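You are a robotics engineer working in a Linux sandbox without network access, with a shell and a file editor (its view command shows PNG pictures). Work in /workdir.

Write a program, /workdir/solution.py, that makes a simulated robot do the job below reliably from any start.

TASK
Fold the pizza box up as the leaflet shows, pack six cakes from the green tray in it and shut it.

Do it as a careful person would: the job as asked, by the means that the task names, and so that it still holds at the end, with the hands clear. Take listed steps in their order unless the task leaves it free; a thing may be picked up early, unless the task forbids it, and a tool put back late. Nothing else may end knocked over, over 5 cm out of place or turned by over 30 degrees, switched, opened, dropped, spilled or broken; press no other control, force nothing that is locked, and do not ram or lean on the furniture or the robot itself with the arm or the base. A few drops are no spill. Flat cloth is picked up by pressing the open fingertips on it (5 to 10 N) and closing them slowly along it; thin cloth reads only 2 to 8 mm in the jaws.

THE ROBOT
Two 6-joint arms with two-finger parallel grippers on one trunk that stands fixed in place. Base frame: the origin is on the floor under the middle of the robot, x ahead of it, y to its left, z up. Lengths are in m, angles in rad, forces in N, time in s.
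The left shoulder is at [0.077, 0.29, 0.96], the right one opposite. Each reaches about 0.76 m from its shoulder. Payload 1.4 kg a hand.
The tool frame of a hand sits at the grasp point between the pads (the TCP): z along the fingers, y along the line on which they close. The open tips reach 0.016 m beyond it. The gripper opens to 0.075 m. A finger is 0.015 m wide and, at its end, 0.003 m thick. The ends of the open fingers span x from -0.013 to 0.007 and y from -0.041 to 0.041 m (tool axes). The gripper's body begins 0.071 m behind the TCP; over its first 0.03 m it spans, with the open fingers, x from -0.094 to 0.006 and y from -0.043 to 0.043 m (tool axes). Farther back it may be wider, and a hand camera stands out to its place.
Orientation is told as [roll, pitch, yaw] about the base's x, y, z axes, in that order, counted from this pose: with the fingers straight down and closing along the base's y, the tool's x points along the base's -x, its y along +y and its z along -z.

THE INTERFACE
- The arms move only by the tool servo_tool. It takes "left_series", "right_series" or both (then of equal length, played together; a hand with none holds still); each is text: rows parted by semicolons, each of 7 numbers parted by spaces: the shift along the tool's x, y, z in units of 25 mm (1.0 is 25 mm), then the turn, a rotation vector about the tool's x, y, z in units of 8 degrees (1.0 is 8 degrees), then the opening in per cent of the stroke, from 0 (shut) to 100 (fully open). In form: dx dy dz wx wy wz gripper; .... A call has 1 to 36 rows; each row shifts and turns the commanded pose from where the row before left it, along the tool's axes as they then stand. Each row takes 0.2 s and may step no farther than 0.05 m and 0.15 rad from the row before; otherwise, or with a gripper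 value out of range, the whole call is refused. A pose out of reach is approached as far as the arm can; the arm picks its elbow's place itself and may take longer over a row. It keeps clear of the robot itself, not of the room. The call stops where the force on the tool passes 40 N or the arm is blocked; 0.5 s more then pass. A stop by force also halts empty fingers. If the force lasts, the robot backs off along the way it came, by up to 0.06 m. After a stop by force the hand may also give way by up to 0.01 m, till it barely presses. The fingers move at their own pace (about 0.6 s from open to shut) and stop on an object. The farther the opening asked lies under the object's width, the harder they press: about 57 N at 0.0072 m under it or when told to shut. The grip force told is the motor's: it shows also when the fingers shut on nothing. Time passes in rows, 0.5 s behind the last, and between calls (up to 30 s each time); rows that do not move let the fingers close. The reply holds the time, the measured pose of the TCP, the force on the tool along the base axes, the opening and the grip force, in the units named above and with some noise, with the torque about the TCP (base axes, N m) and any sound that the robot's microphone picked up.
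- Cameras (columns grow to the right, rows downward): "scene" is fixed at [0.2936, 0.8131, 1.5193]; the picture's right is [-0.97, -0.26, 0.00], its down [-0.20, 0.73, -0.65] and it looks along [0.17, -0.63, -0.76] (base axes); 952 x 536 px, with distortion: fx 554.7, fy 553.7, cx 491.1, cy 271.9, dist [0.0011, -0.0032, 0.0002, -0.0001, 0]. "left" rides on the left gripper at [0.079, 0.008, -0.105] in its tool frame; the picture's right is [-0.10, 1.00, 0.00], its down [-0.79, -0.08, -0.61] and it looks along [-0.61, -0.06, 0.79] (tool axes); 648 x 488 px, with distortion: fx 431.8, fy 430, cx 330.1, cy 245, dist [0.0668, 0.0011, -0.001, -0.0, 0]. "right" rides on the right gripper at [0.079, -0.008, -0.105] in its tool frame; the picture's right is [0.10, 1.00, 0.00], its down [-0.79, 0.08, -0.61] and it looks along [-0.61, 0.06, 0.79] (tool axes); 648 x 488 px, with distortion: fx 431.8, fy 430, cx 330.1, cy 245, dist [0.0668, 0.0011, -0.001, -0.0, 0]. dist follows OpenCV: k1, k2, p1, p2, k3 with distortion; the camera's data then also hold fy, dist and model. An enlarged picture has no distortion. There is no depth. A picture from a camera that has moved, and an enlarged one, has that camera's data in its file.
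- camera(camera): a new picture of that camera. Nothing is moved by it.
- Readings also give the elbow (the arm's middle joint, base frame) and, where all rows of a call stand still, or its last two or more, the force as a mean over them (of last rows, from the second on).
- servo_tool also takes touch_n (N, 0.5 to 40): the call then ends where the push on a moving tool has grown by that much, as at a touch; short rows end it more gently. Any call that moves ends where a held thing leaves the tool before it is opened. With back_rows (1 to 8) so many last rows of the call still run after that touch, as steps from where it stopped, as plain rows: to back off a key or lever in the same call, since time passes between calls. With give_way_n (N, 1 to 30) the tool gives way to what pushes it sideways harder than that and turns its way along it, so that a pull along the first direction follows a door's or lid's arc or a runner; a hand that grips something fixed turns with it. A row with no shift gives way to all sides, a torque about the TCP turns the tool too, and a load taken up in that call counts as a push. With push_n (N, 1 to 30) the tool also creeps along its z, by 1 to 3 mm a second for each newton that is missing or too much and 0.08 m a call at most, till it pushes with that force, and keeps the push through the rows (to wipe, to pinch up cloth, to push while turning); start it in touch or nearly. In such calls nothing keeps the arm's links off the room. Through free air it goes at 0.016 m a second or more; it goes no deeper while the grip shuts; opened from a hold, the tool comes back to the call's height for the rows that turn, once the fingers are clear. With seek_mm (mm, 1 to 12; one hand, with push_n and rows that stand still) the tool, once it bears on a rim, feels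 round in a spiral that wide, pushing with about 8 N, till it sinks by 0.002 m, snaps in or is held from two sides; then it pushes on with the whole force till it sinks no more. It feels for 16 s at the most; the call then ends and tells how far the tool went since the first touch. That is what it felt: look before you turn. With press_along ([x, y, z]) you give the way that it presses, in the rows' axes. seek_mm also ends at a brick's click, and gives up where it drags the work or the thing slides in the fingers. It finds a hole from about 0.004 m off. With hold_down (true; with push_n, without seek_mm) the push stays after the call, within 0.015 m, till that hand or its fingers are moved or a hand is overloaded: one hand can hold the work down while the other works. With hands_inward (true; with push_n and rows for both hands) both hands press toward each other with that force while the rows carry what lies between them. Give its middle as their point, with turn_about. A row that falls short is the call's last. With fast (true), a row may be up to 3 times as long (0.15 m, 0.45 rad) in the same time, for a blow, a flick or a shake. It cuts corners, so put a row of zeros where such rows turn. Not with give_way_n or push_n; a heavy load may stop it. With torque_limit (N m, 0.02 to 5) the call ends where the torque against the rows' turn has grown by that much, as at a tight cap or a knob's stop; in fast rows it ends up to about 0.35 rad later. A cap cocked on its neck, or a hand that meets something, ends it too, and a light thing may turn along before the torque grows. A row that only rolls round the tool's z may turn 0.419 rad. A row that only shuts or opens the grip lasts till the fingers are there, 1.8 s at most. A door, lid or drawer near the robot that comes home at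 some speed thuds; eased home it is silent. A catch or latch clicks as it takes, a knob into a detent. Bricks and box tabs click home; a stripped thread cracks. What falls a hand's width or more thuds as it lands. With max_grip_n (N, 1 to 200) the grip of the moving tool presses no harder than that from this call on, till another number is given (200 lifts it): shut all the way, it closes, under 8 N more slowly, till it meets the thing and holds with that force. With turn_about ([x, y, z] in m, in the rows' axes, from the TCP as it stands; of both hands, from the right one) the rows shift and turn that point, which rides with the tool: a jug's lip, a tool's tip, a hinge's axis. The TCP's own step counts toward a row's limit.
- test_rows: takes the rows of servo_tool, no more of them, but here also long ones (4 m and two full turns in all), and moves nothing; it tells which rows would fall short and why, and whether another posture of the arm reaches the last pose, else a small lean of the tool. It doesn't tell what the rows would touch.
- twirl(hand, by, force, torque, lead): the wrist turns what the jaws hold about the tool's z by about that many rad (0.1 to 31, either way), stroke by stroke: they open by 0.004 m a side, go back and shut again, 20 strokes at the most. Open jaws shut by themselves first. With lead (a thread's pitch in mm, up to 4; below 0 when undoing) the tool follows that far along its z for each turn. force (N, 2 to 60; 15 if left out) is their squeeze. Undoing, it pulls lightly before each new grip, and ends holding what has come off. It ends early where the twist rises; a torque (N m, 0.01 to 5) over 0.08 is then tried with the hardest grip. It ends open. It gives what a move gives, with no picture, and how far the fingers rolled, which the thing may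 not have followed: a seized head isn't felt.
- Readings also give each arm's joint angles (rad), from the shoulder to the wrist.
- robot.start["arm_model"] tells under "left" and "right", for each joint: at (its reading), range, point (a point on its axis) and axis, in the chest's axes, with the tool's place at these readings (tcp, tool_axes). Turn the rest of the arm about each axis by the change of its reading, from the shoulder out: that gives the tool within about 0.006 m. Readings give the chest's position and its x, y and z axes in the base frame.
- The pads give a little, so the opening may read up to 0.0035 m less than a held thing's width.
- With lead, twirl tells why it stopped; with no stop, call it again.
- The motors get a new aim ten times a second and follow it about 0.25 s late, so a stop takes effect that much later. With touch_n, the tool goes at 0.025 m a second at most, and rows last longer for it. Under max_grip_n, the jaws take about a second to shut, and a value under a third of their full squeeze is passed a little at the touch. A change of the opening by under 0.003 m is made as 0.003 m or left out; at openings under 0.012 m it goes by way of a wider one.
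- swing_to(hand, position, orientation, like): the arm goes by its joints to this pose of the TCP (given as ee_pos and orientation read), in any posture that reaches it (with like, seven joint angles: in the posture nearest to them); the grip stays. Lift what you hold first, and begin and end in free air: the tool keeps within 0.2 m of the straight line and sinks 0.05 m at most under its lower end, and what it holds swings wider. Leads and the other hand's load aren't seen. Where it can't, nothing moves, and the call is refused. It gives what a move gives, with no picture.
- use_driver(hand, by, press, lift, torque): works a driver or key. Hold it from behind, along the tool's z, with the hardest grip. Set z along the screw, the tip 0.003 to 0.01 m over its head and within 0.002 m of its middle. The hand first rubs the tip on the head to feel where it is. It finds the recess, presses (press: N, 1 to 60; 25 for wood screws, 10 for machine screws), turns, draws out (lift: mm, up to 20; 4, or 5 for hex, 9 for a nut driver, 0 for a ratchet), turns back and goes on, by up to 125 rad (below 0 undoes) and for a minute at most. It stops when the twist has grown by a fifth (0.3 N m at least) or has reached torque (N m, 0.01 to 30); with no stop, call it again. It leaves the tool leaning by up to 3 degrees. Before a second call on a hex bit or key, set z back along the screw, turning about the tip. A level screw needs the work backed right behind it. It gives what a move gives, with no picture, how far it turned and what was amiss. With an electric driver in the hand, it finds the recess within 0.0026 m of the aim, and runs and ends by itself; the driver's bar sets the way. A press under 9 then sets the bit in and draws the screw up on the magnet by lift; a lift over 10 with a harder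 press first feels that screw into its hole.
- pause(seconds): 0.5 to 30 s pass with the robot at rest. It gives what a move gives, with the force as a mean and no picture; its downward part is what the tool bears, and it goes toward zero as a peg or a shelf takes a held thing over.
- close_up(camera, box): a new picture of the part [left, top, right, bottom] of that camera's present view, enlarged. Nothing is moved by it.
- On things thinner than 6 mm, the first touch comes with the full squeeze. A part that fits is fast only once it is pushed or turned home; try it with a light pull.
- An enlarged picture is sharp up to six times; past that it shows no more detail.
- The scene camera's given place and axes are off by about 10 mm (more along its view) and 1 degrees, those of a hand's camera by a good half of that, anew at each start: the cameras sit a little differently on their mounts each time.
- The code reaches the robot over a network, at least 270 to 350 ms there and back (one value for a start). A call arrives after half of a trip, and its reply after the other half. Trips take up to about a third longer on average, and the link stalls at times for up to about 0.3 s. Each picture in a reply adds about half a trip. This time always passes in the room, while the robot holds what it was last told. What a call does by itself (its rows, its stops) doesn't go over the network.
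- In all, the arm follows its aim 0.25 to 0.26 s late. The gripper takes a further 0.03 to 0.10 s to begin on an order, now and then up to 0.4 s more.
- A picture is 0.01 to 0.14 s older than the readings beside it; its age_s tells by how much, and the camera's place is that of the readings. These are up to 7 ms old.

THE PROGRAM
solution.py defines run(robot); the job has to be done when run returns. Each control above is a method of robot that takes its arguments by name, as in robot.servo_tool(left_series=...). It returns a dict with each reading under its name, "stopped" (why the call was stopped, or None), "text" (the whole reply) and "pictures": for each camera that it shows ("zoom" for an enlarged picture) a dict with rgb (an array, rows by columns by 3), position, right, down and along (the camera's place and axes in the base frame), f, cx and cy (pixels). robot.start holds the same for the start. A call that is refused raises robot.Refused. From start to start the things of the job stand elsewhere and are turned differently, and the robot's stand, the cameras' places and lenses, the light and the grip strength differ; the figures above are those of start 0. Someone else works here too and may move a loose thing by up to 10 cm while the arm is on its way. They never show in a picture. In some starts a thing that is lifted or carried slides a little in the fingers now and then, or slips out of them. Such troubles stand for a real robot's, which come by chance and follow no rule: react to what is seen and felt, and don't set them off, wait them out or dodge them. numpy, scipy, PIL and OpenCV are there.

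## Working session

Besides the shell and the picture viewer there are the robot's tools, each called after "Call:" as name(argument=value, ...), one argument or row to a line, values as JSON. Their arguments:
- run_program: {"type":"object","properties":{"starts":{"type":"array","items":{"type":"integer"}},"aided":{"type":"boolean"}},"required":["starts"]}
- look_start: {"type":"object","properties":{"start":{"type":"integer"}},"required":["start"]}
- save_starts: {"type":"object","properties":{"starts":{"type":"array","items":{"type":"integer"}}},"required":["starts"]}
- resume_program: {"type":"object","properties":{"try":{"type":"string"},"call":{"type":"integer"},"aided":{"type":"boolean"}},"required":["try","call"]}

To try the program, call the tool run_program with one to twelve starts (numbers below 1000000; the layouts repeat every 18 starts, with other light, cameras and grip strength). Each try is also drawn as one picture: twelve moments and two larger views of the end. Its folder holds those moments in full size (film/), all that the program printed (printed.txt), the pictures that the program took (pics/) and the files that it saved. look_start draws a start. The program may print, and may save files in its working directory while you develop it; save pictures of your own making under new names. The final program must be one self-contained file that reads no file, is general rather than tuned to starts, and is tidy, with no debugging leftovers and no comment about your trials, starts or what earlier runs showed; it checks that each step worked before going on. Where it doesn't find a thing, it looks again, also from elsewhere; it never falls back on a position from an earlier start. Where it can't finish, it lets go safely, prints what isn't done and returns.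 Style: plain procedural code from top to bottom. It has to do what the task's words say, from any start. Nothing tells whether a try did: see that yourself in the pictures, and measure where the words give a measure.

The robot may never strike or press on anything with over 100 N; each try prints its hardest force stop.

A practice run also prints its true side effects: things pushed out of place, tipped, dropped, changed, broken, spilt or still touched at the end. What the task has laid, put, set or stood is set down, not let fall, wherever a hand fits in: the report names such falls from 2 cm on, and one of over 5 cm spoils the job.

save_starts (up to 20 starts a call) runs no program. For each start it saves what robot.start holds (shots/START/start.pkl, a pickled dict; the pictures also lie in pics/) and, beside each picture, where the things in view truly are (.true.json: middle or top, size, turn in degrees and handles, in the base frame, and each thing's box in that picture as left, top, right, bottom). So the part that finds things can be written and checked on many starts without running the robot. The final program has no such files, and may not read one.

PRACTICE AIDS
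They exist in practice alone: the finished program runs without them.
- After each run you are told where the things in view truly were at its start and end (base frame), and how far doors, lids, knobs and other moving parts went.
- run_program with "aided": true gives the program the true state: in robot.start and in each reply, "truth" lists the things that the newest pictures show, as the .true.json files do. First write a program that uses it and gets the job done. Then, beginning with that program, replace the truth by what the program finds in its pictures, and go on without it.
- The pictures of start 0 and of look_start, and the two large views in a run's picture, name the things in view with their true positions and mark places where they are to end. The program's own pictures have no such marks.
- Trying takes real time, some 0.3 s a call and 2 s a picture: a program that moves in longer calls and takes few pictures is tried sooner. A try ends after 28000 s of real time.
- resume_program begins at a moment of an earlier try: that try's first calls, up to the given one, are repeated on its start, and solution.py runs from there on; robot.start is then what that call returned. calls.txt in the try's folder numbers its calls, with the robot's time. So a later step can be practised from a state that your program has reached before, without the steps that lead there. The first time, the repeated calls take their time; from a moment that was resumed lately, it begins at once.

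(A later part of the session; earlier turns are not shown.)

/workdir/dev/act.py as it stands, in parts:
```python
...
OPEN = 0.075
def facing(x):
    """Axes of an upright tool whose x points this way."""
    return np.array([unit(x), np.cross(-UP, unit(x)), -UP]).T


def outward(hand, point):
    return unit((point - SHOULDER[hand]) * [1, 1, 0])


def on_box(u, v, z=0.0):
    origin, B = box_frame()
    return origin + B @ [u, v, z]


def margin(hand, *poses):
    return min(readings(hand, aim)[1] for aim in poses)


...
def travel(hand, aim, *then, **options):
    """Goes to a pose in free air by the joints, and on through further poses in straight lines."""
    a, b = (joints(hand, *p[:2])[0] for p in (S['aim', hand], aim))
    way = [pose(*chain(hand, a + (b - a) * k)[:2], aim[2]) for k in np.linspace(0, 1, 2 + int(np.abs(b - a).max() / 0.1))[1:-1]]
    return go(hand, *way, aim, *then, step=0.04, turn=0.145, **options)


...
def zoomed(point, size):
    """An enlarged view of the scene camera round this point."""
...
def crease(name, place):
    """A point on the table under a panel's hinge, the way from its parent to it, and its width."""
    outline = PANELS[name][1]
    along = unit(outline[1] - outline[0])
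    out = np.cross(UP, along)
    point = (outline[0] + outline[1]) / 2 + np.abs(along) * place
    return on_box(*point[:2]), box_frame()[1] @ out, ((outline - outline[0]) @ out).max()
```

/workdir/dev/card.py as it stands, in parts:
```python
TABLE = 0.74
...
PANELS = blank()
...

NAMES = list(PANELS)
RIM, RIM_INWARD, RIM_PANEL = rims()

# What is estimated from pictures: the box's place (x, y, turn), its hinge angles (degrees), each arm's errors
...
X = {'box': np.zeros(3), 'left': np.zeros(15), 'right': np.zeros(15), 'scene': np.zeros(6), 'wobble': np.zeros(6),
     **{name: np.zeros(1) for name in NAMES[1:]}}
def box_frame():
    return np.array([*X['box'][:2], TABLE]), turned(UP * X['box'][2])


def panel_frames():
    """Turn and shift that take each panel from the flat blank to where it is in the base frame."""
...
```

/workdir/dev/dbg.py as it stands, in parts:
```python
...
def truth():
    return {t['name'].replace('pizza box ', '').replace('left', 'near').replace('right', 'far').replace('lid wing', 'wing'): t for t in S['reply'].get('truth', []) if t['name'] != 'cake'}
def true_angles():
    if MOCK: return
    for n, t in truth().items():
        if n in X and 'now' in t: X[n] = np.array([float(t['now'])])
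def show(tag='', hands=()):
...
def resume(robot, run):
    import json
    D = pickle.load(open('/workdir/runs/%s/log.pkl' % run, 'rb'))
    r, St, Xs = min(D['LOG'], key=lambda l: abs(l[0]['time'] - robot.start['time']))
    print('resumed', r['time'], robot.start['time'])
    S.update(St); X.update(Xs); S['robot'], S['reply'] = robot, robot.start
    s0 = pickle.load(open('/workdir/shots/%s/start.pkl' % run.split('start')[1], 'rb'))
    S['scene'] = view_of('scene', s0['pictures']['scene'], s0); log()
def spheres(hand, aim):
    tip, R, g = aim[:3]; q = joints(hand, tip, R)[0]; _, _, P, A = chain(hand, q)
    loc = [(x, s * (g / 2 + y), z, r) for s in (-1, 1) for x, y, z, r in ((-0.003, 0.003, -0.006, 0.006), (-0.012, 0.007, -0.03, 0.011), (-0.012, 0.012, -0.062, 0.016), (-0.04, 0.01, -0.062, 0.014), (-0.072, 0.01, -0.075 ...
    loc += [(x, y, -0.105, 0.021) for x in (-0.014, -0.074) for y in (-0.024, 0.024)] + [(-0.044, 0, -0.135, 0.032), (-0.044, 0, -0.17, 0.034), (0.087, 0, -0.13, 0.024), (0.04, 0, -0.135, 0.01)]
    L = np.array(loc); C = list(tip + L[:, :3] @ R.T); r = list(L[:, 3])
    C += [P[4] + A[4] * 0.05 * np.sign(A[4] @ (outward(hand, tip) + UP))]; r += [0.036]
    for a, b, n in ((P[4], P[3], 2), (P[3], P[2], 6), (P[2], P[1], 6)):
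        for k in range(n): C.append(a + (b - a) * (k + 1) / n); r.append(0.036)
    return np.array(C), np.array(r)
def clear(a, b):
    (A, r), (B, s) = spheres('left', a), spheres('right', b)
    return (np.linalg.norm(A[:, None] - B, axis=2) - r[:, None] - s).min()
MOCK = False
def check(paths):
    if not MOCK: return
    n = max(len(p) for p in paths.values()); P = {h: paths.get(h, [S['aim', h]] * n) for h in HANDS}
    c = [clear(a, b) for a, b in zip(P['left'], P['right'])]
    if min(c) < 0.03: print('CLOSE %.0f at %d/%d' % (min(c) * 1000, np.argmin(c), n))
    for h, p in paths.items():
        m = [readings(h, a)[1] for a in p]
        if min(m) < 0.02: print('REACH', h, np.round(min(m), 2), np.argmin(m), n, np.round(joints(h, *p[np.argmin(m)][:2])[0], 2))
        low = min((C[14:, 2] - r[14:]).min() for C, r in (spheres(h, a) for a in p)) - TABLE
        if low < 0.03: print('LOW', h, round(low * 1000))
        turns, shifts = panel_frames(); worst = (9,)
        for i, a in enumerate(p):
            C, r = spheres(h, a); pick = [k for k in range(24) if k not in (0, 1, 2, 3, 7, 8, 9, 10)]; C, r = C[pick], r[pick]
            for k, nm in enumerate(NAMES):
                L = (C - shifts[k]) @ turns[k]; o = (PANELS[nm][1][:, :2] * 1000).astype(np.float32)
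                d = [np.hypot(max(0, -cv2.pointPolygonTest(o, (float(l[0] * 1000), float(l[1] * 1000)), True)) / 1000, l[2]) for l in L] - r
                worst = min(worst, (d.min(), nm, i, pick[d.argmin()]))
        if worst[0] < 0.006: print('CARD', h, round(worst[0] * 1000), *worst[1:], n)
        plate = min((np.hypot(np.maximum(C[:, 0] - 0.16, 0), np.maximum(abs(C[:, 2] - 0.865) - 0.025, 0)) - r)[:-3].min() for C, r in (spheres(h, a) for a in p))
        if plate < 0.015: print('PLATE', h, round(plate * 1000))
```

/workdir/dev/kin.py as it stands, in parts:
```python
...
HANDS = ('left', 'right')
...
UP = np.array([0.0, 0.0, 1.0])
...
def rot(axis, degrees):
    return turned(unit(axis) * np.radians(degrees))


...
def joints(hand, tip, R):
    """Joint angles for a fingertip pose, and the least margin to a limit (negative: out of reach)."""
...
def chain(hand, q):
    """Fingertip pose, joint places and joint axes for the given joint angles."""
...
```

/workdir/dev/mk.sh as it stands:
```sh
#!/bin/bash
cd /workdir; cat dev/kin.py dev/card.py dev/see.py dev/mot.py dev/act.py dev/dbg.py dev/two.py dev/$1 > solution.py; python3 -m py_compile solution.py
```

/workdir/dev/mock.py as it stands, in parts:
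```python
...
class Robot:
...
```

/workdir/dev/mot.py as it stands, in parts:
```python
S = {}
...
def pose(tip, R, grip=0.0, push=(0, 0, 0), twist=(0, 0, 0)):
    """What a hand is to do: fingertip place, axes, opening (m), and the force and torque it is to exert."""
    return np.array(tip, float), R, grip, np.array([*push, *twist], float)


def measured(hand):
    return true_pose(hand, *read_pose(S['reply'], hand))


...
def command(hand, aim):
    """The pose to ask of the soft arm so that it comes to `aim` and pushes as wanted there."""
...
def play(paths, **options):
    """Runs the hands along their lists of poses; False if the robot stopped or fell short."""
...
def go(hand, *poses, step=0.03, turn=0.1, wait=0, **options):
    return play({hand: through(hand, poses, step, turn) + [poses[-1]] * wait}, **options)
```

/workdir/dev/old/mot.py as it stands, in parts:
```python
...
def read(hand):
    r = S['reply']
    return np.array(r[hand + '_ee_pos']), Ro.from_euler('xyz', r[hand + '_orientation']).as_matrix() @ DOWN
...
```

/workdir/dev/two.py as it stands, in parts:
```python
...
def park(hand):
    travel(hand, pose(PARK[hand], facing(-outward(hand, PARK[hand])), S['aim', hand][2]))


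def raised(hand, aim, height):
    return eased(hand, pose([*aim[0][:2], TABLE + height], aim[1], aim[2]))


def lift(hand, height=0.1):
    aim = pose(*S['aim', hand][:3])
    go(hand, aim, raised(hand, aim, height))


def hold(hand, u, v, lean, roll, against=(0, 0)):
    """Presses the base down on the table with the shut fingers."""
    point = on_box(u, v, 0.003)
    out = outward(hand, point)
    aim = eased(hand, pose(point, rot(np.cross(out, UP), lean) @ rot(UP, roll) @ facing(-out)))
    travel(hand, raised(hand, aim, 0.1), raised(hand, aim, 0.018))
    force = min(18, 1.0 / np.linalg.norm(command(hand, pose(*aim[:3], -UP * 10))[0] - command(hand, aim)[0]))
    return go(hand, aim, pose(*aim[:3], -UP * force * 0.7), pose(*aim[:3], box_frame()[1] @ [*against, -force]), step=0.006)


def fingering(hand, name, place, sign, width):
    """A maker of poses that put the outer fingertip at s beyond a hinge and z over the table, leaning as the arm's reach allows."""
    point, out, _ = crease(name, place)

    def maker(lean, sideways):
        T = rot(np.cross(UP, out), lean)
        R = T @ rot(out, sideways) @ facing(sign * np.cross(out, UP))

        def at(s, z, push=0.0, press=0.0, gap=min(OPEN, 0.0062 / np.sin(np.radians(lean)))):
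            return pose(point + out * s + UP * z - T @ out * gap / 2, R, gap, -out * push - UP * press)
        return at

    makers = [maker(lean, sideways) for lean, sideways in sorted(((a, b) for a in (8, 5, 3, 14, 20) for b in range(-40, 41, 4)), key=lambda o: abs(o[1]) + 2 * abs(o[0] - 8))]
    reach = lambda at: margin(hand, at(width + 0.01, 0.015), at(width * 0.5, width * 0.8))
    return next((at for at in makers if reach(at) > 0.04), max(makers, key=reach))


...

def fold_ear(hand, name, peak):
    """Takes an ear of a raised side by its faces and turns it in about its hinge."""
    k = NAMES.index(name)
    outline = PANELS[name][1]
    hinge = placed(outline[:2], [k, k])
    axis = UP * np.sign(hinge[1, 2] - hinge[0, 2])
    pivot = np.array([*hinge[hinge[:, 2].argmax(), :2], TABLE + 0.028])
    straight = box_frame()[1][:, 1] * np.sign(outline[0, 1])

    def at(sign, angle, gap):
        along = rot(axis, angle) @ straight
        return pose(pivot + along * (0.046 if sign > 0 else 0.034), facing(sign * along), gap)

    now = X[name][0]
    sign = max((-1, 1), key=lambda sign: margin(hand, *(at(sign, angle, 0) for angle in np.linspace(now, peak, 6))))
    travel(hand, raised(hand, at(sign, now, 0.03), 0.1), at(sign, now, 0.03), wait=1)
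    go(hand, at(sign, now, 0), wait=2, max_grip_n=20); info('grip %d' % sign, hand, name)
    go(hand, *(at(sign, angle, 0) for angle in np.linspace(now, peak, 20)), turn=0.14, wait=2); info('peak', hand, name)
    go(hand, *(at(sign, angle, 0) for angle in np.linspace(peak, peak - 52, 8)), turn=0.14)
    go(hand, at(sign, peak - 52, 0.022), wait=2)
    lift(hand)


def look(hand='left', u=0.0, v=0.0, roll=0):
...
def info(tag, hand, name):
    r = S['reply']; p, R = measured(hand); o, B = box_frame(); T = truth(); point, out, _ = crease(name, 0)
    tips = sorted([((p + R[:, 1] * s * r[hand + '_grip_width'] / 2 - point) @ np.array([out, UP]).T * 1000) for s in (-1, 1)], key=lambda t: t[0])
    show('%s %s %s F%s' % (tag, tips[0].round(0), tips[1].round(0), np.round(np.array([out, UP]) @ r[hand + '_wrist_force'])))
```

View /workdir/start0/pics/000_scene.png

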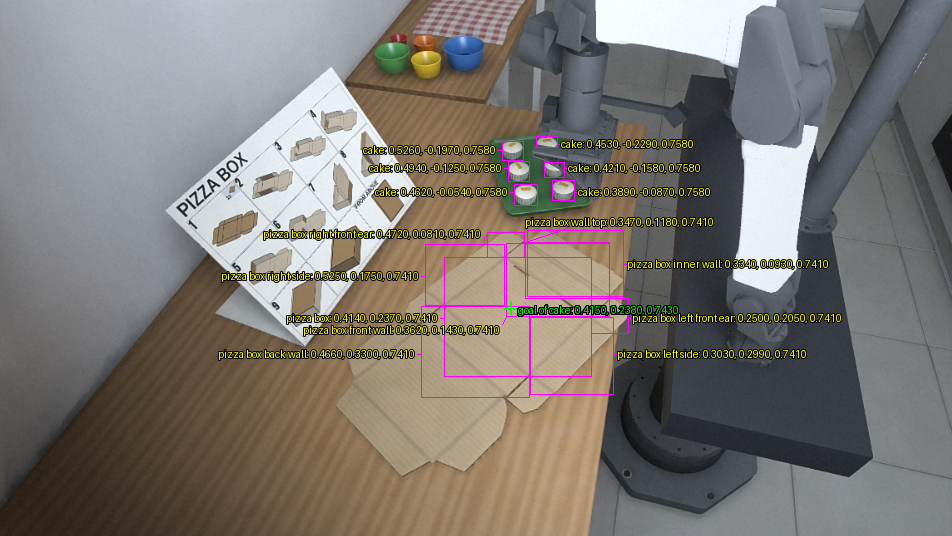

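```bash
cd /workdir; cat dev/see.py; cat dev/mock.py
```

```text
ARM_DOUBT = np.array([0.025, 0.015, 0.015, 0.04, 0.05, 0.08, 0.012, 0.012, 0.012, 0.005, 0.005, 0.005, 0.012, 0.012, 0.012])
SCENE_DOUBT = np.array([0.01, 0.01, 0.02, 0.018, 0.018, 0.018])
WOBBLE = np.array([0.001, 0.001, 0.001, 0.005, 0.005, 0.005])
BOX_DOUBT = np.array([0.05, 0.05, 0.3])
CUBE = np.array([(x, y, z) for x in (-1, 1) for y in (-1, 1) for z in (-1, 1)])
FINGER = np.array([(0.006, -0.001, 0.001), (0.006, 0.004, 0.001), (-0.012, 0.004, 0.001), (-0.012, -0.001, 0.001), (0.008, -0.003, -0.076),
                   (0.008, 0.027, -0.076), (-0.085, -0.003, -0.072), (-0.085, 0.02, -0.072), (0.008, 0.027, -0.065)])
FINGER_ENDS = np.array([(0.005, -0.0395, 0.0), (0.005, 0.0395, 0.0)])
FINGER_OUTLINES = [[(-50, 62), (-38, 48), (-6, 2), (0, 0), (6, 2), (12, 24), (13, 64)], [(-4, 66), (-8, 24), (-6, 3), (0, 0), (7, 3), (45, 51), (60, 64)]]


def read_pose(reply, hand):
    R = Rotation.from_euler('xyz', reply[hand + '_orientation']).as_matrix() @ DOWN
    return np.array(reply[hand + '_ee_pos']) + R @ TIP, R


def true_pose(hand, tip, R):
    tip, R = chain(hand, joints(hand, tip, R)[0] + X[hand][:6])[:2]
    return tip + X[hand][6:9], R


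def blot(view, points):
    hull = cv2.convexHull(np.clip(project(view, points), -9999, 9999).astype(np.int32))
    cv2.fillPoly(view['open'], [hull], 0)
    cv2.polylines(view['open'], [hull], True, 0, 16)


def view_of(name, picture, reply):
    """A picture with what is needed to place its camera, an image in which card is brighter than table, and a mask of the robot."""
    view = dict(picture, name=name, axes=np.array([picture['right'], picture['down'], picture['along']], float).T)
    view['logs'] = np.log(cv2.GaussianBlur(np.asarray(picture['rgb'], np.float32), (0, 0), 1.0) + 5)
    view['cardness'] = view['logs'] @ np.float32([-0.5, 1.0, 0.5])
    view['open'] = np.zeros(view['cardness'].shape, np.float32)
    view['open'][4:-4, 4:-4] = 1
    if name in HANDS:
        view['tool'] = read_pose(reply, name)
        view['open'][410:] = 0
    for hand in [name] if name in HANDS else HANDS:
        tip, R = true_pose(hand, *read_pose(reply, hand))
        for sign in (-1, 1):
            blot(view, tip + ((FINGER + [0, reply[hand + '_grip_width'] / 2, 0]) * [1, sign, 1]) @ R.T)
        if name == 'scene':
            blot(view, tip + (CUBE * [0.1, 0.075, 0.04] + [0, 0, -0.125]) @ R.T)
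            points = [*chain(hand, joints(hand, tip, R)[0])[2][1:5], tip + R @ [-0.044, 0, -0.12]]
                blot(view, np.vstack([a + CUBE * 0.037, b + CUBE * 0.037]))
    return view


def lens(view):
    """Place and axes of a view's camera under the present estimates."""
    position, axes = np.array(view['position'], float), view['axes']
    seat = X[view['name']][-6:] + X['wobble']
    position, axes = position + axes @ seat[:3], axes @ turned(seat[3:])
    if view['name'] in HANDS:
        tip, R = true_pose(view['name'], *view['tool'])
        change = R @ view['tool'][1].T
        position, axes = tip + change @ (position - view['tool'][0]), change @ axes
    return position, axes


def project(view, points):
    position, axes = lens(view)
    q = (points - position) @ axes
    xy = q[..., :2] / np.maximum(q[..., 2:], 0.01)
    k = view.get('dist', (0, 0))
    r2 = np.minimum((xy ** 2).sum(-1, keepdims=True), 2.0)
    return xy * (1 + k[0] * r2 + k[1] * r2 ** 2) * [view['f'], view.get('fy', view['f'])] + [view['cx'], view['cy']]


def sample(image, pixels):
    flat = np.clip(pixels, -9999, 9999).reshape(-1, pixels.shape[-2], 2).astype(np.float32)
    return cv2.remap(image, flat, None, cv2.INTER_LINEAR, borderMode=cv2.BORDER_REPLICATE).reshape(pixels.shape[:-1] + image.shape[2:])


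def visible_rim(view, panels=NAMES):
    """The rim points of these panels, on the face turned to the camera, that no other panel hides."""
    eye = lens(view)[0]
    turns, shifts = panel_frames()
    eyes = np.einsum('nji,nj->ni', turns, eye - shifts)
    keep = np.isin(RIM_PANEL, [NAMES.index(name) for name in panels])
    points, inward, panel = RIM[keep].copy(), RIM_INWARD[keep], RIM_PANEL[keep]
    points[:, 2] += np.sign(eyes[panel, 2] - HALF_CARD) * HALF_CARD
    world = placed(points, panel)
    seen = np.ones(len(points), bool)
    for k, name in enumerate(NAMES):
        local = (world - shifts[k]) @ turns[k]
        part = (HALF_CARD - local[:, 2]) / (eyes[k, 2] - local[:, 2] + 1e-9)
        seen &= ~((panel != k) & (part > 0) & (part < 1) & inside(PANELS[name][1], local + part[:, None] * (eyes[k] - local)))
    points, inward, panel, world = points[seen], inward[seen], panel[seen], world[seen]
    pixels = project(view, world)
    tangent = project(view, placed(points + np.cross(inward, UP) * 0.001, panel)) - pixels
    normal = tangent[:, ::-1] * [-1, 1] / (np.linalg.norm(tangent, axis=1, keepdims=True) + 1e-9)
    normal *= np.sign(((project(view, placed(points + inward * 0.001, panel)) - pixels) * normal).sum(1, keepdims=True))
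    return points, panel, pixels, normal


def edge_strength(view, pixels, normal, width=1.5):
    """How clearly the picture steps up to card along the normal at these pixels, from 0 to 1."""
    along = normal[..., ::-1] * [-2, 2]
    step = sum(sample(view['cardness'], pixels + normal * width + k * along) - sample(view['cardness'], pixels - normal * width + k * along)
               for k in (-1, 0, 1)) / 3
    step = np.maximum(step, 0)
    return step / (step + 0.15) * sample(view['open'], pixels)


def match(view, reach):
    """Pairs the visible rim points with the picture's edges within reach (pixels)."""
    points, panel, pixels, normal = visible_rim(view)
    if not len(points):
        return view, points, panel, pixels, normal, 0
    offsets = np.arange(-reach, reach + 0.1, 0.5)
    strength = edge_strength(view, pixels[:, None] + normal[:, None] * offsets[:, None], normal[:, None])
    best = (strength * np.exp(-0.5 * (offsets / reach) ** 2 * (reach > 4))).argmax(1)
    good = (strength[np.arange(len(best)), best] > 0.28) & (best > 0) & (best < len(offsets) - 1)
    expected = sample(view['open'], pixels[None]).sum()
    return view, points[good], panel[good], (pixels + normal * offsets[best][:, None])[good], normal[good], expected


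def misfit(pairs):
    return np.concatenate([[]] + [((project(view, placed(points, panel)) - pixels) * normal).sum(1) for view, points, panel, pixels, normal, _ in pairs])


def solve(pairs, priors, scale=1.5, also=list):
    """Adjusts the estimates named in priors (name: (expected value, doubt)) to the paired points."""
    centre, doubt = (np.concatenate([np.broadcast_to(prior[k], X[name].shape) for name, prior in priors.items()]) for k in (0, 1))
    ends = np.cumsum([len(X[name]) for name in priors])[:-1]

    def residual(x):
        X.update(zip(priors, np.split(centre + x * doubt, ends)))
        error = misfit(pairs) / scale
        return np.concatenate([0.5 * np.sign(error) * np.sqrt(np.log1p(error ** 2)), x, also()])

    residual(least_squares(residual, (np.concatenate([X[name] for name in priors]) - centre) / doubt, max_nfev=12, xtol=1e-4).x)


def refine(views, doubts, reaches=(12, 7, 4, 3)):
    priors = {name: (X[name].copy(), doubt) for name, doubt in doubts.items()}
    for reach in reaches:
        solve([match(view, reach) for view in views], priors, max(1.2, reach / 3))


def support(view):
    """How many rim points lie on edges of the picture, and what part of those in view that is."""
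    pairs = match(view, 3)
    count = (np.abs(misfit([pairs])) < 2).sum()
    return count, count / max(pairs[-1], 1)


def search_box(view, shift, turn, step):
    """Puts the box where its rim fits the picture best, within this shift and turn."""
    points, panel, _, normal = visible_rim(view)
    pick = slice(None, None, 2)
    centre = box_frame()[0]
    world = placed(points, panel)[pick] - centre
    blur = np.clip(0.4 * step * view['f'] / np.linalg.norm(lens(view)[0] - centre), 1.5, 8)
    soft = cv2.GaussianBlur(view['cardness'], (0, 0), blur)
    slope = np.dstack(np.gradient(soft)[::-1]) * (2.5 * blur * view['open'][..., None])
    slope = (slope / (np.linalg.norm(slope, axis=2, keepdims=True) + 0.15)).astype(np.float32)
    steps = np.arange(-round(shift / step), round(shift / step) + 1) * step
    shifts = np.stack(np.meshgrid(steps, steps, [0.0]), -1).reshape(-1, 3)
    best = -1
    for angle in np.arange(-round(turn / step / 4), round(turn / step / 4) + 1) * step * 4:
        base = centre + world @ turned(UP * angle).T
        direction = normal[pick] @ turned(UP * angle)[:2, :2]
        score = np.maximum((sample(slope, project(view, base + shifts[:, None])) * direction).sum(-1), -0.1).sum(1)
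        if score.max() > best:
            best, change = score.max(), [*shifts[score.argmax()][:2], angle]
    X['box'] = X['box'] + change


def finger_pixels(hand, views):
    """Where the ends of the open fingers are in that hand's pictures."""
    slopes = [np.sqrt(sum((d ** 2).sum(2) for d in np.gradient(view['logs'], axis=(0, 1)))) for view in views]
    edges = sum(slope / (slope + 0.05) for slope in slopes).astype(np.float32)
    tip, R = true_pose(hand, *views[0]['tool'])
    sign = 1 if hand == 'left' else -1
    found = []
    for outline, (x, y) in zip(FINGER_OUTLINES[::sign], project(views[0], tip + FINGER_ENDS @ R.T).astype(int)):
        pattern = cv2.polylines(np.zeros((141, 141), np.float32), [np.int32(np.multiply(outline, [sign, 1]) + 70)], False, 1, 2)
        score = cv2.filter2D(edges, -1, pattern - cv2.GaussianBlur(pattern, (0, 0), 3))[y - 60:y + 61, x - 60:x + 61]
        found.append(np.add(cv2.minMaxLoc(score)[3], [x - 60, y - 60]))
    return np.array(found)


def calibrate(hand, replies, scene):
    """Finds the arm's errors from its pictures of its fingers and the box; returns the part of the rim points that agree."""
    views = [view_of(hand, reply['pictures'][hand], reply) for reply in replies]
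    ends = finger_pixels(hand, views)

    def fingers():
        tip, R = true_pose(hand, *views[0]['tool'])
        return (project(views[0], tip + FINGER_ENDS @ R.T) - ends).ravel() / 1.5

    priors = {hand: (0, ARM_DOUBT)}
    solve([], priors, also=fingers)
    views = [view_of(hand, reply['pictures'][hand], reply) for reply in replies]
    pairs = [match(scene, 3)] if scene else []
    if scene:
        priors.update(box=(X['box'].copy(), BOX_DOUBT), scene=(0, SCENE_DOUBT))
    for view in views:
        box = X['box']
        search_box(view, 0.04, 0.16, 0.005)
        refine([view], {'box': BOX_DOUBT, 'wobble': WOBBLE * 8}, (16, 10, 6, 3))
        if support(view)[1] > 0.6:
            pairs.append(match(view, 3))
        X['box'], X['wobble'] = box, np.zeros(6)
        for scale in (20, 3):
            solve(pairs, priors, scale, fingers)
    solve(pairs[:bool(scene)] + [match(view, 5) for view in views], priors, also=fingers)
    return np.mean([support(view)[1] for view in views])
"""dry run: perfect arms, the box is drawn where the program believes it is"""
import sys,pickle,os,numpy as np,cv2
from scipy.spatial.transform import Rotation as Ro
os.chdir('/tmp'); G={'__name__':'sol'}; exec(compile(open('/workdir/solution.py').read(),'solution.py','exec'),G)
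class Robot:
    class Refused(Exception): pass
    def __init__(s,k):
        s.start=pickle.load(open(f'/workdir/shots/{k}/start.pkl','rb')); s.start.pop('truth',None); s.r={k:v for k,v in s.start.items() if k!='pictures'}; s.r.update(text='',stopped=None); s.t=0; s.n=0; s.pics=0
    def servo_tool(s,**k):
        s.n+=1
        for h in G['HANDS']:
            if h+'_series' in k:
                tip,R=G['read_pose'](s.r,h); p=tip-R@G['TIP']; rows=k[h+'_series'].split(';'); assert len(rows)<=36
                for row in rows:
                    x=np.array(row.split(),float); assert np.isfinite(x).all(); p=p+R@x[:3]*.025; R=R@G['turned'](np.radians(x[3:6]*8))
                s.r=dict(s.r,**{h+'_ee_pos':list(p),h+'_orientation':list(Ro.from_matrix(R@G['DOWN'].T).as_euler('xyz')),h+'_grip_width':x[6]*.00075})
        s.t+=len(rows)*.2+.9; s.r['time']=s.t; return dict(s.r,pictures={})
    def draw(s,c,name):
        im=np.zeros_like(c['rgb']); im[:]=(120,80,50); v=G['view_of'](name,dict(c,rgb=im),s.r); eye=G['lens'](v)[0]
        P=[G['placed'](o,np.full(len(o),k)) for k,(_,o) in enumerate(G['PANELS'].values())]
        for p in sorted(P,key=lambda p:-np.linalg.norm(p.mean(0)-eye)+10*p[:,2].mean()):
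            n=G['unit'](np.cross(p[1]-p[0],p[-1]-p[0])); cv2.fillPoly(im,[np.clip(G['project'](v,p),-9999,9999).round().astype(np.int32)],tuple(float(a*(.75+.25*abs(n[2]))) for a in (200,170,120)))
        if name!='scene':
            tip,R=G['read_pose'](s.r,name)
            for o,q in zip(G['FINGER_OUTLINES'][::1 if name=='left' else -1],G['project'](dict(v,name='scene'),tip+G['FINGER_ENDS']@R.T)): cv2.fillPoly(im,[np.int32(np.multiply(o,[1 if name=='left' else -1,1])+q)],(30,30,30))
        s.pics+=1; s.t+=.6; return dict(c,rgb=im)
    def camera(s,camera):
        c=dict(s.start['pictures'][camera])
        if camera!='scene':
            t0,R0=G['read_pose'](s.start,camera); t,R=G['read_pose'](s.r,camera); C=R@R0.T
            c['position']=t+C@(np.array(c['position'])-t0)
            for k in ('right','down','along'): c[k]=C@c[k]
        return dict(text='',stopped=None,pictures={camera:s.draw(c,camera)})
    def close_up(s,camera,box):
        c=dict(s.start['pictures'][camera]); k=952/(box[2]-box[0]); c.update(f=c['f']*k,fy=c['f']*k,cx=(c['cx']-box[0])*k,cy=(c['cy']-box[1])*k,dist=(0,0))
        return dict(text='',stopped=None,pictures={'zoom':s.draw(c,camera)})
    def pause(s,seconds): s.t+=seconds; return dict(s.r,pictures={})
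G['dump']=lambda:None; G['MOCK']=True; G['show']=G['info']=lambda t='',*a:print('-',t)
r=Robot(int(sys.argv[1]) if len(sys.argv)>1 else 3)
def fake(robot,run):
    D=pickle.load(open('/workdir/runs/%s/log.pkl'%run,'rb')); T=float([l.split()[1] for l in open('/workdir/runs/%s/calls.txt'%run) if l.split()[0]==sys.argv[2]][0])
    rr=min(D['LOG'],key=lambda l:abs(l[0]['time']-T))[0]; robot.start=dict(rr,pictures=robot.start['pictures']) ; s0=robot.start; robot.r=dict(rr,text='',stopped=None); robot.t=T; real(robot,run); robot.start=pickle.load(open(f'/workdir/shots/{sys.argv[1]}/start.pkl','rb'))
if len(sys.argv)>2: real=G['resume']; G['resume']=fake
G['run'](r); print('mock: time %.0f calls %d pics %d'%(r.t,r.n,r.pics))
```

```bash
cd /workdir; cat > dev/e10.py <<'EOF'


def trial(hand, name, place, sign, width, force, lean, side, press=3, step=0.02):
    point, out, _ = crease(name, place)
    T = rot(np.cross(UP, out), lean); R = T @ rot(out, side) @ facing(sign * np.cross(out, UP)); gap = min(OPEN, 0.0062 / np.sin(np.radians(lean)))
    at = lambda s, z, push=0, press=0: pose(point + out * s + UP * z - T @ out * gap / 2, R, gap, -out * push - UP * press)
    def tip():
        p, M = measured(hand); p = p + M[:, 1] * np.sign(M[:, 1] @ out) * gap / 2 - point
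        return '%.1f,%.1f A%s' % (p @ out * 1000, p[2] * 1000, truth().get(name, {}).get('now'))
    go(hand, at(width + 0.012, 0.018), at(width + 0.005, 0.012), step=0.012)
    go(hand, at(width + 0.005, 0), at(width + 0.005, 0, 0, press + 1), at(width - 0.003, 0, 3, press), at(width - 0.003, 0, force, press), step=0.004, wait=1)
    a = [tip()]
    go(hand, S['aim', hand], wait=10); a.append(tip())
    play({hand: [at(width - 0.003, z, force, -1) for z in np.linspace(0, 0.009, 1 + int(np.ceil(0.009 / step)))[1:]]}); a.append(tip())
    go(hand, S['aim', hand], wait=10); a.append(tip())
    print('N', force, 'L', lean, side, 'p', press, '|', ' > '.join(a))
    go(hand, at(width, 0.014), at(width + 0.012, 0.018), step=0.01)


def run(robot):
    resume(robot, '024_start3'); true_angles()
    hold('left', 0.055, 0.005, 0, 80, (-3, 0))
    point, out, _ = crease('near side', -0.02)
    travel('right', pose(point + out * 0.045 + UP * 0.04, rot(out, -24) @ facing(-np.cross(out, UP)), 0.045))
    t = lambda *a, **k: trial('right', 'near side', -0.02, -1, 0.051, *a, **k)
    for lean in (8, 3, 16):
        for force in (4, 6, 9): t(force, lean, -24)
    for force in (4, 6, 9): t(force, 8, -14)
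    t(6, 8, -24, step=0.002); t(6, 8, -24, press=9); t(6, 16, -24, press=9); t(9, 16, -24, press=12); show('end')
EOF
sh dev/mk.sh e10.py && python3 dev/mock.py 3 46 | grep -v '^N' | sort | uniq -c
```

```text
      1 - end
     10 PLATE right 14
      1 mock: time 363 calls 99 pics 0
      1 resumed 128.9 128.9
```

Call:
resume_program(
  try="024_start3",
  call=47,
  aided=true,
)

```text
start 3: the program ran to its end; ended at 363 s after 99 calls; force stops 0; side effects: cake box is still touched; picture: runs/028_start3/film.png
truly, at the start (base frame, m): pizza box middle [0.435, 0.186, 0.741], turned 6.0 degrees; cake middle [0.452, -0.251, 0.758], turned -1.0 degrees; pizza box inside top [0.435, 0.188, 0.743], turned 6.0 degrees; cake middle [0.454, -0.173, 0.758], turned -1.0 degrees; cake middle [0.376, -0.093, 0.758], turned -1.0 degrees; cake middle [0.374, -0.171, 0.758], turned -1.0 degrees; cake middle [0.372, -0.249, 0.758], turned -1.0 degrees; cake middle [0.456, -0.095, 0.758], turned -1.0 degrees; green tray middle [0.414, -0.172, 0.747], turned -1.0 degrees; pizza box left front ear middle [0.32, 0.066, 0.741], turned to -0.0 degrees (shut 90.0, open 0.0); pizza box left side middle [0.308, 0.173, 0.741], turned to 0.0 degrees (shut 90.0, open 0.0); pizza box front wall middle [0.446, 0.08, 0.741], turned to -0.0 degrees (shut 90.0, open 0.0); pizza box wall top middle [0.449, 0.051, 0.741], turned to -0.0 degrees (shut 90.0, open 0.0); pizza box left back ear middle [0.297, 0.279, 0.741], turned to 0.0 degrees (shut 90.0, open 0.0); pizza box inner wall middle [0.452, 0.023, 0.741], turned to -0.0 degrees (shut 90.0, open 0.0); pizza box back wall middle [0.424, 0.293, 0.741], turned to -0.0 degrees (shut 90.0, open 0.0)
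truly, at the end (base frame, m): pizza box middle [0.421, 0.232, 0.741], turned 9.0 degrees; pizza box inside top [0.421, 0.233, 0.743], turned 9.0 degrees; cake middle [0.456, -0.095, 0.758], turned -1.0 degrees; pizza box left side middle [0.296, 0.212, 0.742], turned to 1.3 degrees (shut 90.0, open 0.0); pizza box right side middle [0.547, 0.252, 0.742], turned to 0.3 degrees (shut 90.0, open 0.0); pizza box left front ear middle [0.313, 0.106, 0.742], turned to 0.2 degrees (shut 90.0, open 0.0); pizza box back wall middle [0.405, 0.338, 0.741], turned to 0.1 degrees (shut 90.0, open 0.0); pizza box front wall middle [0.438, 0.126, 0.742], turned to 0.2 degrees (shut 90.0, open 0.0); pizza box right back ear middle [0.53, 0.357, 0.742], turned to 0.3 degrees (shut 90.0, open 0.0); pizza box right front ear middle [0.564, 0.145, 0.742], turned to 0.3 degrees (shut 90.0, open 0.0); pizza box left back ear middle [0.279, 0.317, 0.742], turned to 0.2 degrees (shut 90.0, open 0.0); pizza box wall top middle [0.443, 0.097, 0.742], turned to -0.0 degrees (shut 90.0, open 0.0); pizza box inner wall middle [0.447, 0.069, 0.742], turned to -0.0 degrees (shut 90.0, open 0.0); pizza box lid middle [0.389, 0.438, 0.742], turned to -0.0 degrees (shut 90.0, open 0.0); pizza box right lid wing middle [0.503, 0.46, 0.742], turned to 0.0 degrees (shut 90.0, open 0.0); pizza box left lid wing middle [0.273, 0.423, 0.742], turned to 0.1 degrees (shut 90.0, open 0.0)
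truly, parts that move: pizza box left front ear turns from 90 (shut) to 0 (open) degrees: -0 at the start, -0 to 0.2 on the way, 0.2 at the end; pizza box left side turns from 90 (shut) to 0 (open) degrees: 0 at the start, 0 to 4.8 on the way, 1.3 at the end; pizza box front wall turns from 90 (shut) to 0 (open) degrees: -0 at the start, -0 to 0.2 on the way, 0.2 at the end; pizza box wall top turns from 90 (shut) to 0 (open) degrees: -0 at the start, -0 to -0 on the way, -0 at the end; pizza box left back ear turns from 90 (shut) to 0 (open) degrees: 0 at the start, 0 to 0.3 on the way, 0.2 at the end; pizza box inner wall turns from 90 (shut) to 0 (open) degrees: -0 at the start, -0 to -0 on the way, -0 at the end; pizza box back wall turns from 90 (shut) to 0 (open) degrees: -0 at the start, -0 to 0.1 on the way, 0.1 at the end; pizza box left lid wing turns from 90 (shut) to 0 (open) degrees: 0.1 at the start, 0.1 to 0.1 on the way, 0.1 at the end
resumed 128.9 129.3
  >> taken
N 4 L 8 -24 p 3 | 47.1,3.9 A0.3 > 47.0,4.1 A0.2 > 45.7,6.4 A0.4 > 45.7,6.6 A0.9
N 6 L 8 -24 p 3 | 45.5,4.0 A0.8 > 45.5,4.0 A0.8 > 44.6,7.0 A1.8 > 44.6,7.1 A2.1
N 9 L 8 -24 p 3 | 44.2,4.2 A1.0 > 44.1,4.2 A1.0 > 42.6,7.5 A2.4 > 42.8,8.8 A4.1
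N 4 L 3 -24 p 3 | 47.3,3.2 A1.1 > 47.1,3.2 A1.0 > 45.7,5.1 A1.1 > 45.7,5.5 A1.6
N 6 L 3 -24 p 3 | 45.6,3.3 A1.2 > 45.7,3.1 A1.2 > 44.6,7.4 A3.7 > 44.6,7.3 A3.9
N 9 L 3 -24 p 3 | 44.4,3.4 A0.9 > 44.4,3.3 A0.9 > 43.1,8.8 A4.7 > 43.0,8.6 A4.8
N 4 L 16 -24 p 3 | 47.2,4.8 A-0.0 > 47.2,4.8 A-0.0 > 46.1,8.1 A1.2 > 46.0,8.4 A1.5
N 6 L 16 -24 p 3 | 46.1,4.9 A0.9 > 46.2,4.9 A0.9 > 45.1,7.3 A1.0 > 45.0,8.5 A2.7
N 9 L 16 -24 p 3 | 44.4,5.1 A0.3 > 44.4,5.0 A0.3 > 43.2,7.5 A0.4 > 43.1,7.7 A0.9
N 4 L 8 -14 p 3 | 48.6,2.8 A1.0 > 48.6,2.9 A1.0 > 45.5,6.0 A2.6 > 45.3,6.7 A3.0
N 6 L 8 -14 p 3 | 45.1,3.1 A0.2 > 45.1,3.2 A0.2 > 44.1,6.6 A2.9 > 44.0,7.5 A3.4
N 9 L 8 -14 p 3 | 43.6,3.0 A0.5 > 43.6,3.0 A0.5 > 42.4,4.9 A0.6 > 42.7,5.6 A1.1
N 6 L 8 -24 p 3 | 44.1,4.4 A0.9 > 44.0,4.2 A0.7 > 43.1,7.2 A1.9 > 43.1,7.6 A2.3
N 6 L 8 -24 p 9 | 53.4,2.9 A1.3 > 53.6,2.7 A1.3 > 44.3,4.4 A1.2 > 43.0,6.5 A1.5
N 6 L 16 -24 p 9 | 55.3,3.3 A1.2 > 55.3,3.2 A1.2 > 44.4,6.1 A0.6 > 43.3,8.8 A2.0
N 9 L 16 -24 p 12 | 53.6,2.7 A1.2 > 53.6,2.7 A1.2 > 40.8,4.8 A0.0 > 39.2,7.7 A0.6
end t=363 box [0.421, 0.232] 9.0/0 NS=1
```

```bash
cd /workdir; cp dev/two.py dev/old/two_v1.py; python3 - <<'EOF'
s=open('dev/two.py').read()
a=s.index('def fingering'); b=s.index('def fold_ear')
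new='''def fingering(hand, name, place, sign):
    """A maker of poses that put the outer fingertip at s beyond a hinge and z over the table, leaning as the arm's reach needs."""
    point, out, width = crease(name, place)

    def maker(lean, sideways):
        T = rot(np.cross(UP, out), lean)
        R = T @ rot(out, sideways) @ facing(sign * np.cross(out, UP))
        return lambda s, z, push=0.0, press=0.0, gap=0.05: pose(point + out * s + UP * z - T @ out * gap / 2, R, gap, -out * push - UP * press)

    makers = [maker(lean, sideways) for lean, sideways in sorted(((a, b) for a in (6, 4) for b in range(-40, 41, 4)), key=lambda o: abs(o[1]) - 2 * o[0])]
    reach = lambda at: margin(hand, at(width + 0.01, 0.015), at(width * 0.5, width * 0.8), at(-0.03, 0.03))
    return next((at for at in makers if reach(at) > 0.15), max(makers, key=reach))


def fingertip(hand, name):
    """Where the outer fingertip is: how far beyond a hinge, and how high."""
    point, out, _ = crease(name, 0)
    tip, R = measured(hand)
    tip = tip + R[:, 1] * np.sign(R[:, 1] @ out) * S['reply'][hand + '_grip_width'] / 2 - point
    return np.array([tip @ out, tip[2]])


def sweep(hand, name, place, sign, peak, force=9.0, radius=0.036):
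    """Gets a finger behind a flap's edge, carries the edge up by friction and pushes the flap over to the peak angle."""
    width, now = crease(name, place)[2], np.radians(X[name][0])
    finger = fingering(hand, name, place, sign)
    start = width * np.cos(now)
    travel(hand, raised(hand, finger(start + 0.009, 0), 0.08), finger(start + 0.009, 0.012 + width * np.sin(now)))
    go(hand, finger(start + 0.009, 0.01), finger(start + 0.009, 0), finger(start + 0.009, 0, 0, 4), step=0.008, wait=1)
    offset = np.array([0, fingertip(hand, name)[1] + 0.0015])
    at = lambda s, z, *more: finger(s + offset[0], z + offset[1], *more)
    path = []
    if now < 0.5:
        go(hand, finger(start - 0.003, 0, 3, 3), finger(start - 0.003, 0, force, 2), step=0.004, wait=2); info('edge', hand, name)
        offset[0] = fingertip(hand, name)[0] + 0.0006 * force - start
        if not -0.01 < offset[0] < 0.008:
            return False
        for a in np.arange(now, 0.8, 0.07):
            push = np.interp(a, [0.4, 0.8], [force, 5])
            path.append(at(width * np.cos(a) - 0.0006 * push, width * (np.sin(a) - np.sin(now)), push * np.cos(a - 0.3), push * np.sin(a - 0.3)))
        play({hand: path}); info('carried', hand, name); path = []

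    def pushing(a, force=3.0):
        if a < np.pi / 2:
            return at(width * np.cos(a) + 0.0015, min(radius, width * np.sin(a) - 0.003), force)
        return at(radius * np.cos(a) + 0.0015 * np.sin(a), 0.0015 + radius * np.sin(a) - 0.0015 * np.cos(a), force * np.sin(a), -force * np.cos(a), 0.03)

    top = np.radians(peak)
    go(hand, *(pushing(a) for a in np.linspace(max(now, 0.85), top - 0.1, 12)), wait=1)
    aim = top - 0.1
    for _ in range(3):
        s, z = fingertip(hand, name) - offset - [0, 0.0015]
        reached = np.arctan2(z, s) % (2 * np.pi) + 0.0015 / radius; info('reached %.0f' % np.degrees(reached), hand, name)
        if reached > top - 0.04:
            break
        aim += min(0.25, top - reached)
        go(hand, pushing(aim), wait=1)
    go(hand, *(pushing(a, f) for a, f in zip(np.linspace(top, top - 1.1, 6), np.linspace(2, 0, 6))), at(0.018, radius + 0.004, 0, 0, 0.045)); info('rest', hand, name)
    return True


'''
open('dev/two.py','w').write(s[:a]+new+s[b:])
EOF
cat > dev/e11.py <<'EOF'


def run(robot):
    resume(robot, '024_start3'); true_angles()
    hold('left', 0.055, 0.005, 0, 80, (-4.5, 0))
    sweep('right', 'near side', -0.02, -1, 142); true_angles()
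    lift('right'); lift('left'); park('right'); look('left')
    travel('left', raised('left', pose(on_box(0.15, 0.05), facing(-box_frame()[1][:, 1])), 0.12))
    hold('right', -0.055, -0.045, 20, -80, (4.5, 0))
    sweep('left', 'far side', -0.02, 1, 142); true_angles()
    lift('left'); lift('right'); park('right'); look('left')
EOF
sh dev/mk.sh e11.py && python3 dev/mock.py 3 46
```

```text
resumed 128.9 128.9
- edge
- look [412.1 229.3   6.6] 0.85
- edge
- look [411.8 229.3   6.6] 0.85
mock: time 191 calls 19 pics 2
```

```bash
cd /workdir; python3 - <<'EOF'
s=open('dev/mock.py').read()
s=s.replace("r=Robot(int","real_measured=G['measured']; G['measured']=lambda h: G['S']['aim',h][:2] if ('aim',h) in G['S'] and np.abs(G['S']['aim',h][3]).max()>0 else real_measured(h)\nr=Robot(int")
open('dev/mock.py','w').write(s)
EOF
python3 dev/mock.py 3 46
```

```text
resumed 128.9 128.9
- edge
- carried
CLOSE 13 at 11/13
- reached 136
CLOSE 11 at 0/2
- reached 142
CLOSE 11 at 0/7
- rest
CLOSE 19 at 2/12
- look [412.1 229.3   6.6] 0.85
- edge
- carried
- reached 136
- reached 142
- rest
- look [411.8 228.9   6.7] 0.85
mock: time 210 calls 27 pics 2
```

```bash
cd /workdir; python3 - <<'EOF'
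s=open('dev/dbg.py').read()
a=s.index('def spheres'); b=s.index('MOCK = False')
s=s[:a]+s[b:]
s=s.replace("c = [clear(a, b) for a, b in zip(P['left'], P['right'])]","c = [apart(spheres('left', a), spheres('right', b)) for a, b in zip(P['left'], P['right'])]")
a=s.index("        low = min("); 
s=s[:a]+'''        low = min((C[14:, 2] - C[14:, 3]).min() for C in (spheres(h, a) for a in p)) - TABLE
        if low < 0.03: print('LOW', h, round(low * 1000))
        d = [off_card(spheres(h, a)[8:]) for a in p]
        if min(d) < 0.006: print('CARD', h, round(min(d) * 1000), np.argmin(d), n)
        plate = min(off_trunk(spheres(h, a)) for a in p)
        if plate < 0.015: print('PLATE', h, round(plate * 1000))
'''
open('dev/dbg.py','w').write(s)
s=open('dev/mot.py').read()
s+='''

FINGER_BALLS = [(-0.003, 0.003, -0.006, 0.006), (-0.012, 0.007, -0.03, 0.011), (-0.012, 0.012, -0.062, 0.016), (-0.04, 0.01, -0.062, 0.014),
                (-0.072, 0.01, -0.075, 0.013), (-0.01, 0.025, -0.095, 0.018), (-0.075, 0.025, -0.095, 0.018)]
HAND_BALLS = [(x, y, -0.105, 0.021) for x in (-0.014, -0.074) for y in (-0.024, 0.024)] + [
    (-0.044, 0, -0.135, 0.032), (-0.044, 0, -0.17, 0.034), (0.087, 0, -0.13, 0.024), (0.04, 0, -0.135, 0.01)]


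def spheres(hand, aim):
    """Balls (x, y, z, radius) that cover the arm at this pose, from the fingertips to the shoulder."""
    tip, R, gap = aim[:3]
    _, _, points, axes = chain(hand, joints(hand, tip, R)[0])
    balls = np.array([(x, side * (y + gap / 2), z, r) for x, y, z, r in FINGER_BALLS for side in (-1, 1)] + HAND_BALLS)
    balls[:, :3] = tip + balls[:, :3] @ R.T
    arm = [points[4] + axes[4] * 0.05 * np.sign(axes[4] @ (points[1] - points[0] + UP * 0.02))]
    arm += [points[k] + (points[k - 1] - points[k]) * (i + 1) / n for k, n in ((4, 2), (3, 6), (2, 6)) for i in range(n)]
    return np.vstack([balls, np.c_[arm, np.full(len(arm), 0.036)]])


def apart(a, b):
    return (np.linalg.norm(a[:, None, :3] - b[:, :3], axis=2) - a[:, None, 3] - b[:, 3]).min()


def off_card(balls):
    turns, shifts = panel_frames()
    local = np.einsum('kji,nkj->nki', turns, balls[:, None, :3] - shifts)
    return (np.linalg.norm(local - np.clip(local, *BOUNDS), axis=2) - balls[:, 3:]).min()


def off_trunk(balls):
    return (np.hypot(np.maximum(balls[:, 0] - 0.16, 0), np.maximum(abs(balls[:, 2] - 0.865) - 0.025, 0)) - balls[:, 3])[:-3].min()
'''
open('dev/mot.py','w').write(s)
s=open('dev/card.py').read()
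s=s.replace("NAMES = list(PANELS)\n","NAMES = list(PANELS)\nBOUNDS = [np.array([end(outline, 0) for _, outline in PANELS.values()]) for end in (np.min, np.max)]\n")
open('dev/card.py','w').write(s)
s=open('dev/two.py').read()
a=s.index('def hold'); b=s.index('def fingering')
new='''def other(hand):
    return HANDS[hand == 'left']


def hold(hand, spots, work, against=(0, 0, 0), force=18.0):
    """Presses the card on the table with the shut fingers, at the spot and in the posture that leave room for the other hand's work."""
    busy = np.vstack([spheres(other(hand), aim) for aim in work])
    best = -np.inf
    for u, v in spots:
        point = on_box(u, v, 0.003)
        out = outward(hand, point)
        for back, sideways, roll in itertools.product((-15, 0, 15, 30, 42), (-30, -15, 0, 15, 30), range(-100, 101, 40)):
            aim = pose(point, rot(np.cross(out, UP), back) @ rot(out, sideways) @ rot(UP, roll) @ facing(-out))
            score = min(margin(hand, aim), 0.2) * 0.3 - np.hypot(back, sideways) * 0.0003
            if score + 0.09 > best:
                balls = spheres(hand, aim)
                score += min(apart(balls, busy), 0.05) + min(off_card(balls[2:]), 0.02) + min(off_trunk(balls), 0.02)
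                if score > best:
                    best, chosen = score, aim
    aim = chosen
    print('hold', hand, np.round(box_frame()[1].T @ (aim[0] - on_box(0, 0)) * 1000), np.round(joints(hand, *aim[:2])[0], 2), 'apart %.0f margin %.2f' % (apart(spheres(hand, aim), busy) * 1000, margin(hand, aim)))
    travel(hand, raised(hand, aim, 0.1), raised(hand, aim, 0.018))
    force = min(force, 1.0 / np.linalg.norm(command(hand, pose(*aim[:3], -UP * 10))[0] - command(hand, aim)[0]))
    return go(hand, aim, pose(*aim[:3], -UP * force * 0.7), pose(*aim[:3], against - UP * force), step=0.006)


'''
s=s[:a]+new+s[b:]
s=s.replace("def sweep(hand, name, place, sign, peak, force=9.0, radius=0.036):","def sweep(hand, name, place, sign, peak, spots, force=9.0, radius=0.036):")
s=s.replace("    start = width * np.cos(now)\n","    start = width * np.cos(now)\n    hold(other(hand), spots, [finger(start, 0), finger(0, radius), finger(-radius, 0.02, gap=0.03)], crease(name, place)[1] * force / 2)\n")
open('dev/two.py','w').write(s)
s=open('dev/kin.py').read()
open('dev/kin.py','w').write('import itertools\n'+s)
EOF
cat > dev/e11.py <<'EOF'


def run(robot):
    resume(robot, '024_start3'); true_angles()
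    sweep('right', 'near side', -0.02, -1, 142, [(0.055, 0.0), (0.075, 0.0)]); true_angles()
    lift('right'); lift('left'); park('right'); look('left')
    travel('left', raised('left', pose(on_box(0.15, 0.05), facing(-box_frame()[1][:, 1])), 0.12))
    sweep('left', 'far side', -0.02, 1, 142, [(-0.05, -0.04), (-0.03, -0.04)]); true_angles()
    lift('left'); lift('right'); park('right'); look('left')
    park('left'); zoomed(on_box(0, 0.04), 0.2)
EOF
sh dev/mk.sh e11.py && time python3 dev/mock.py 3 46
```

```text
resumed 128.9 128.9
hold left [75.  0.  3.] [-0.04  0.83  1.56  0.75  0.   -1.64] apart 48 margin 0.48
- edge
- carried
- reached 136
- reached 142
- rest
- look [412.1 229.1   6.6] 0.85
hold right [-50. -40.   3.] [ 1.02  1.13  1.    0.75 -0.26  1.76] apart 49 margin 0.24
- edge
- carried
- reached 136
- reached 142
- rest
- look [411.8 228.8   6.7] 0.85
mock: time 217 calls 28 pics 3
real	0m1.742s
user	0m1.869s
sys	0m0.076s
```

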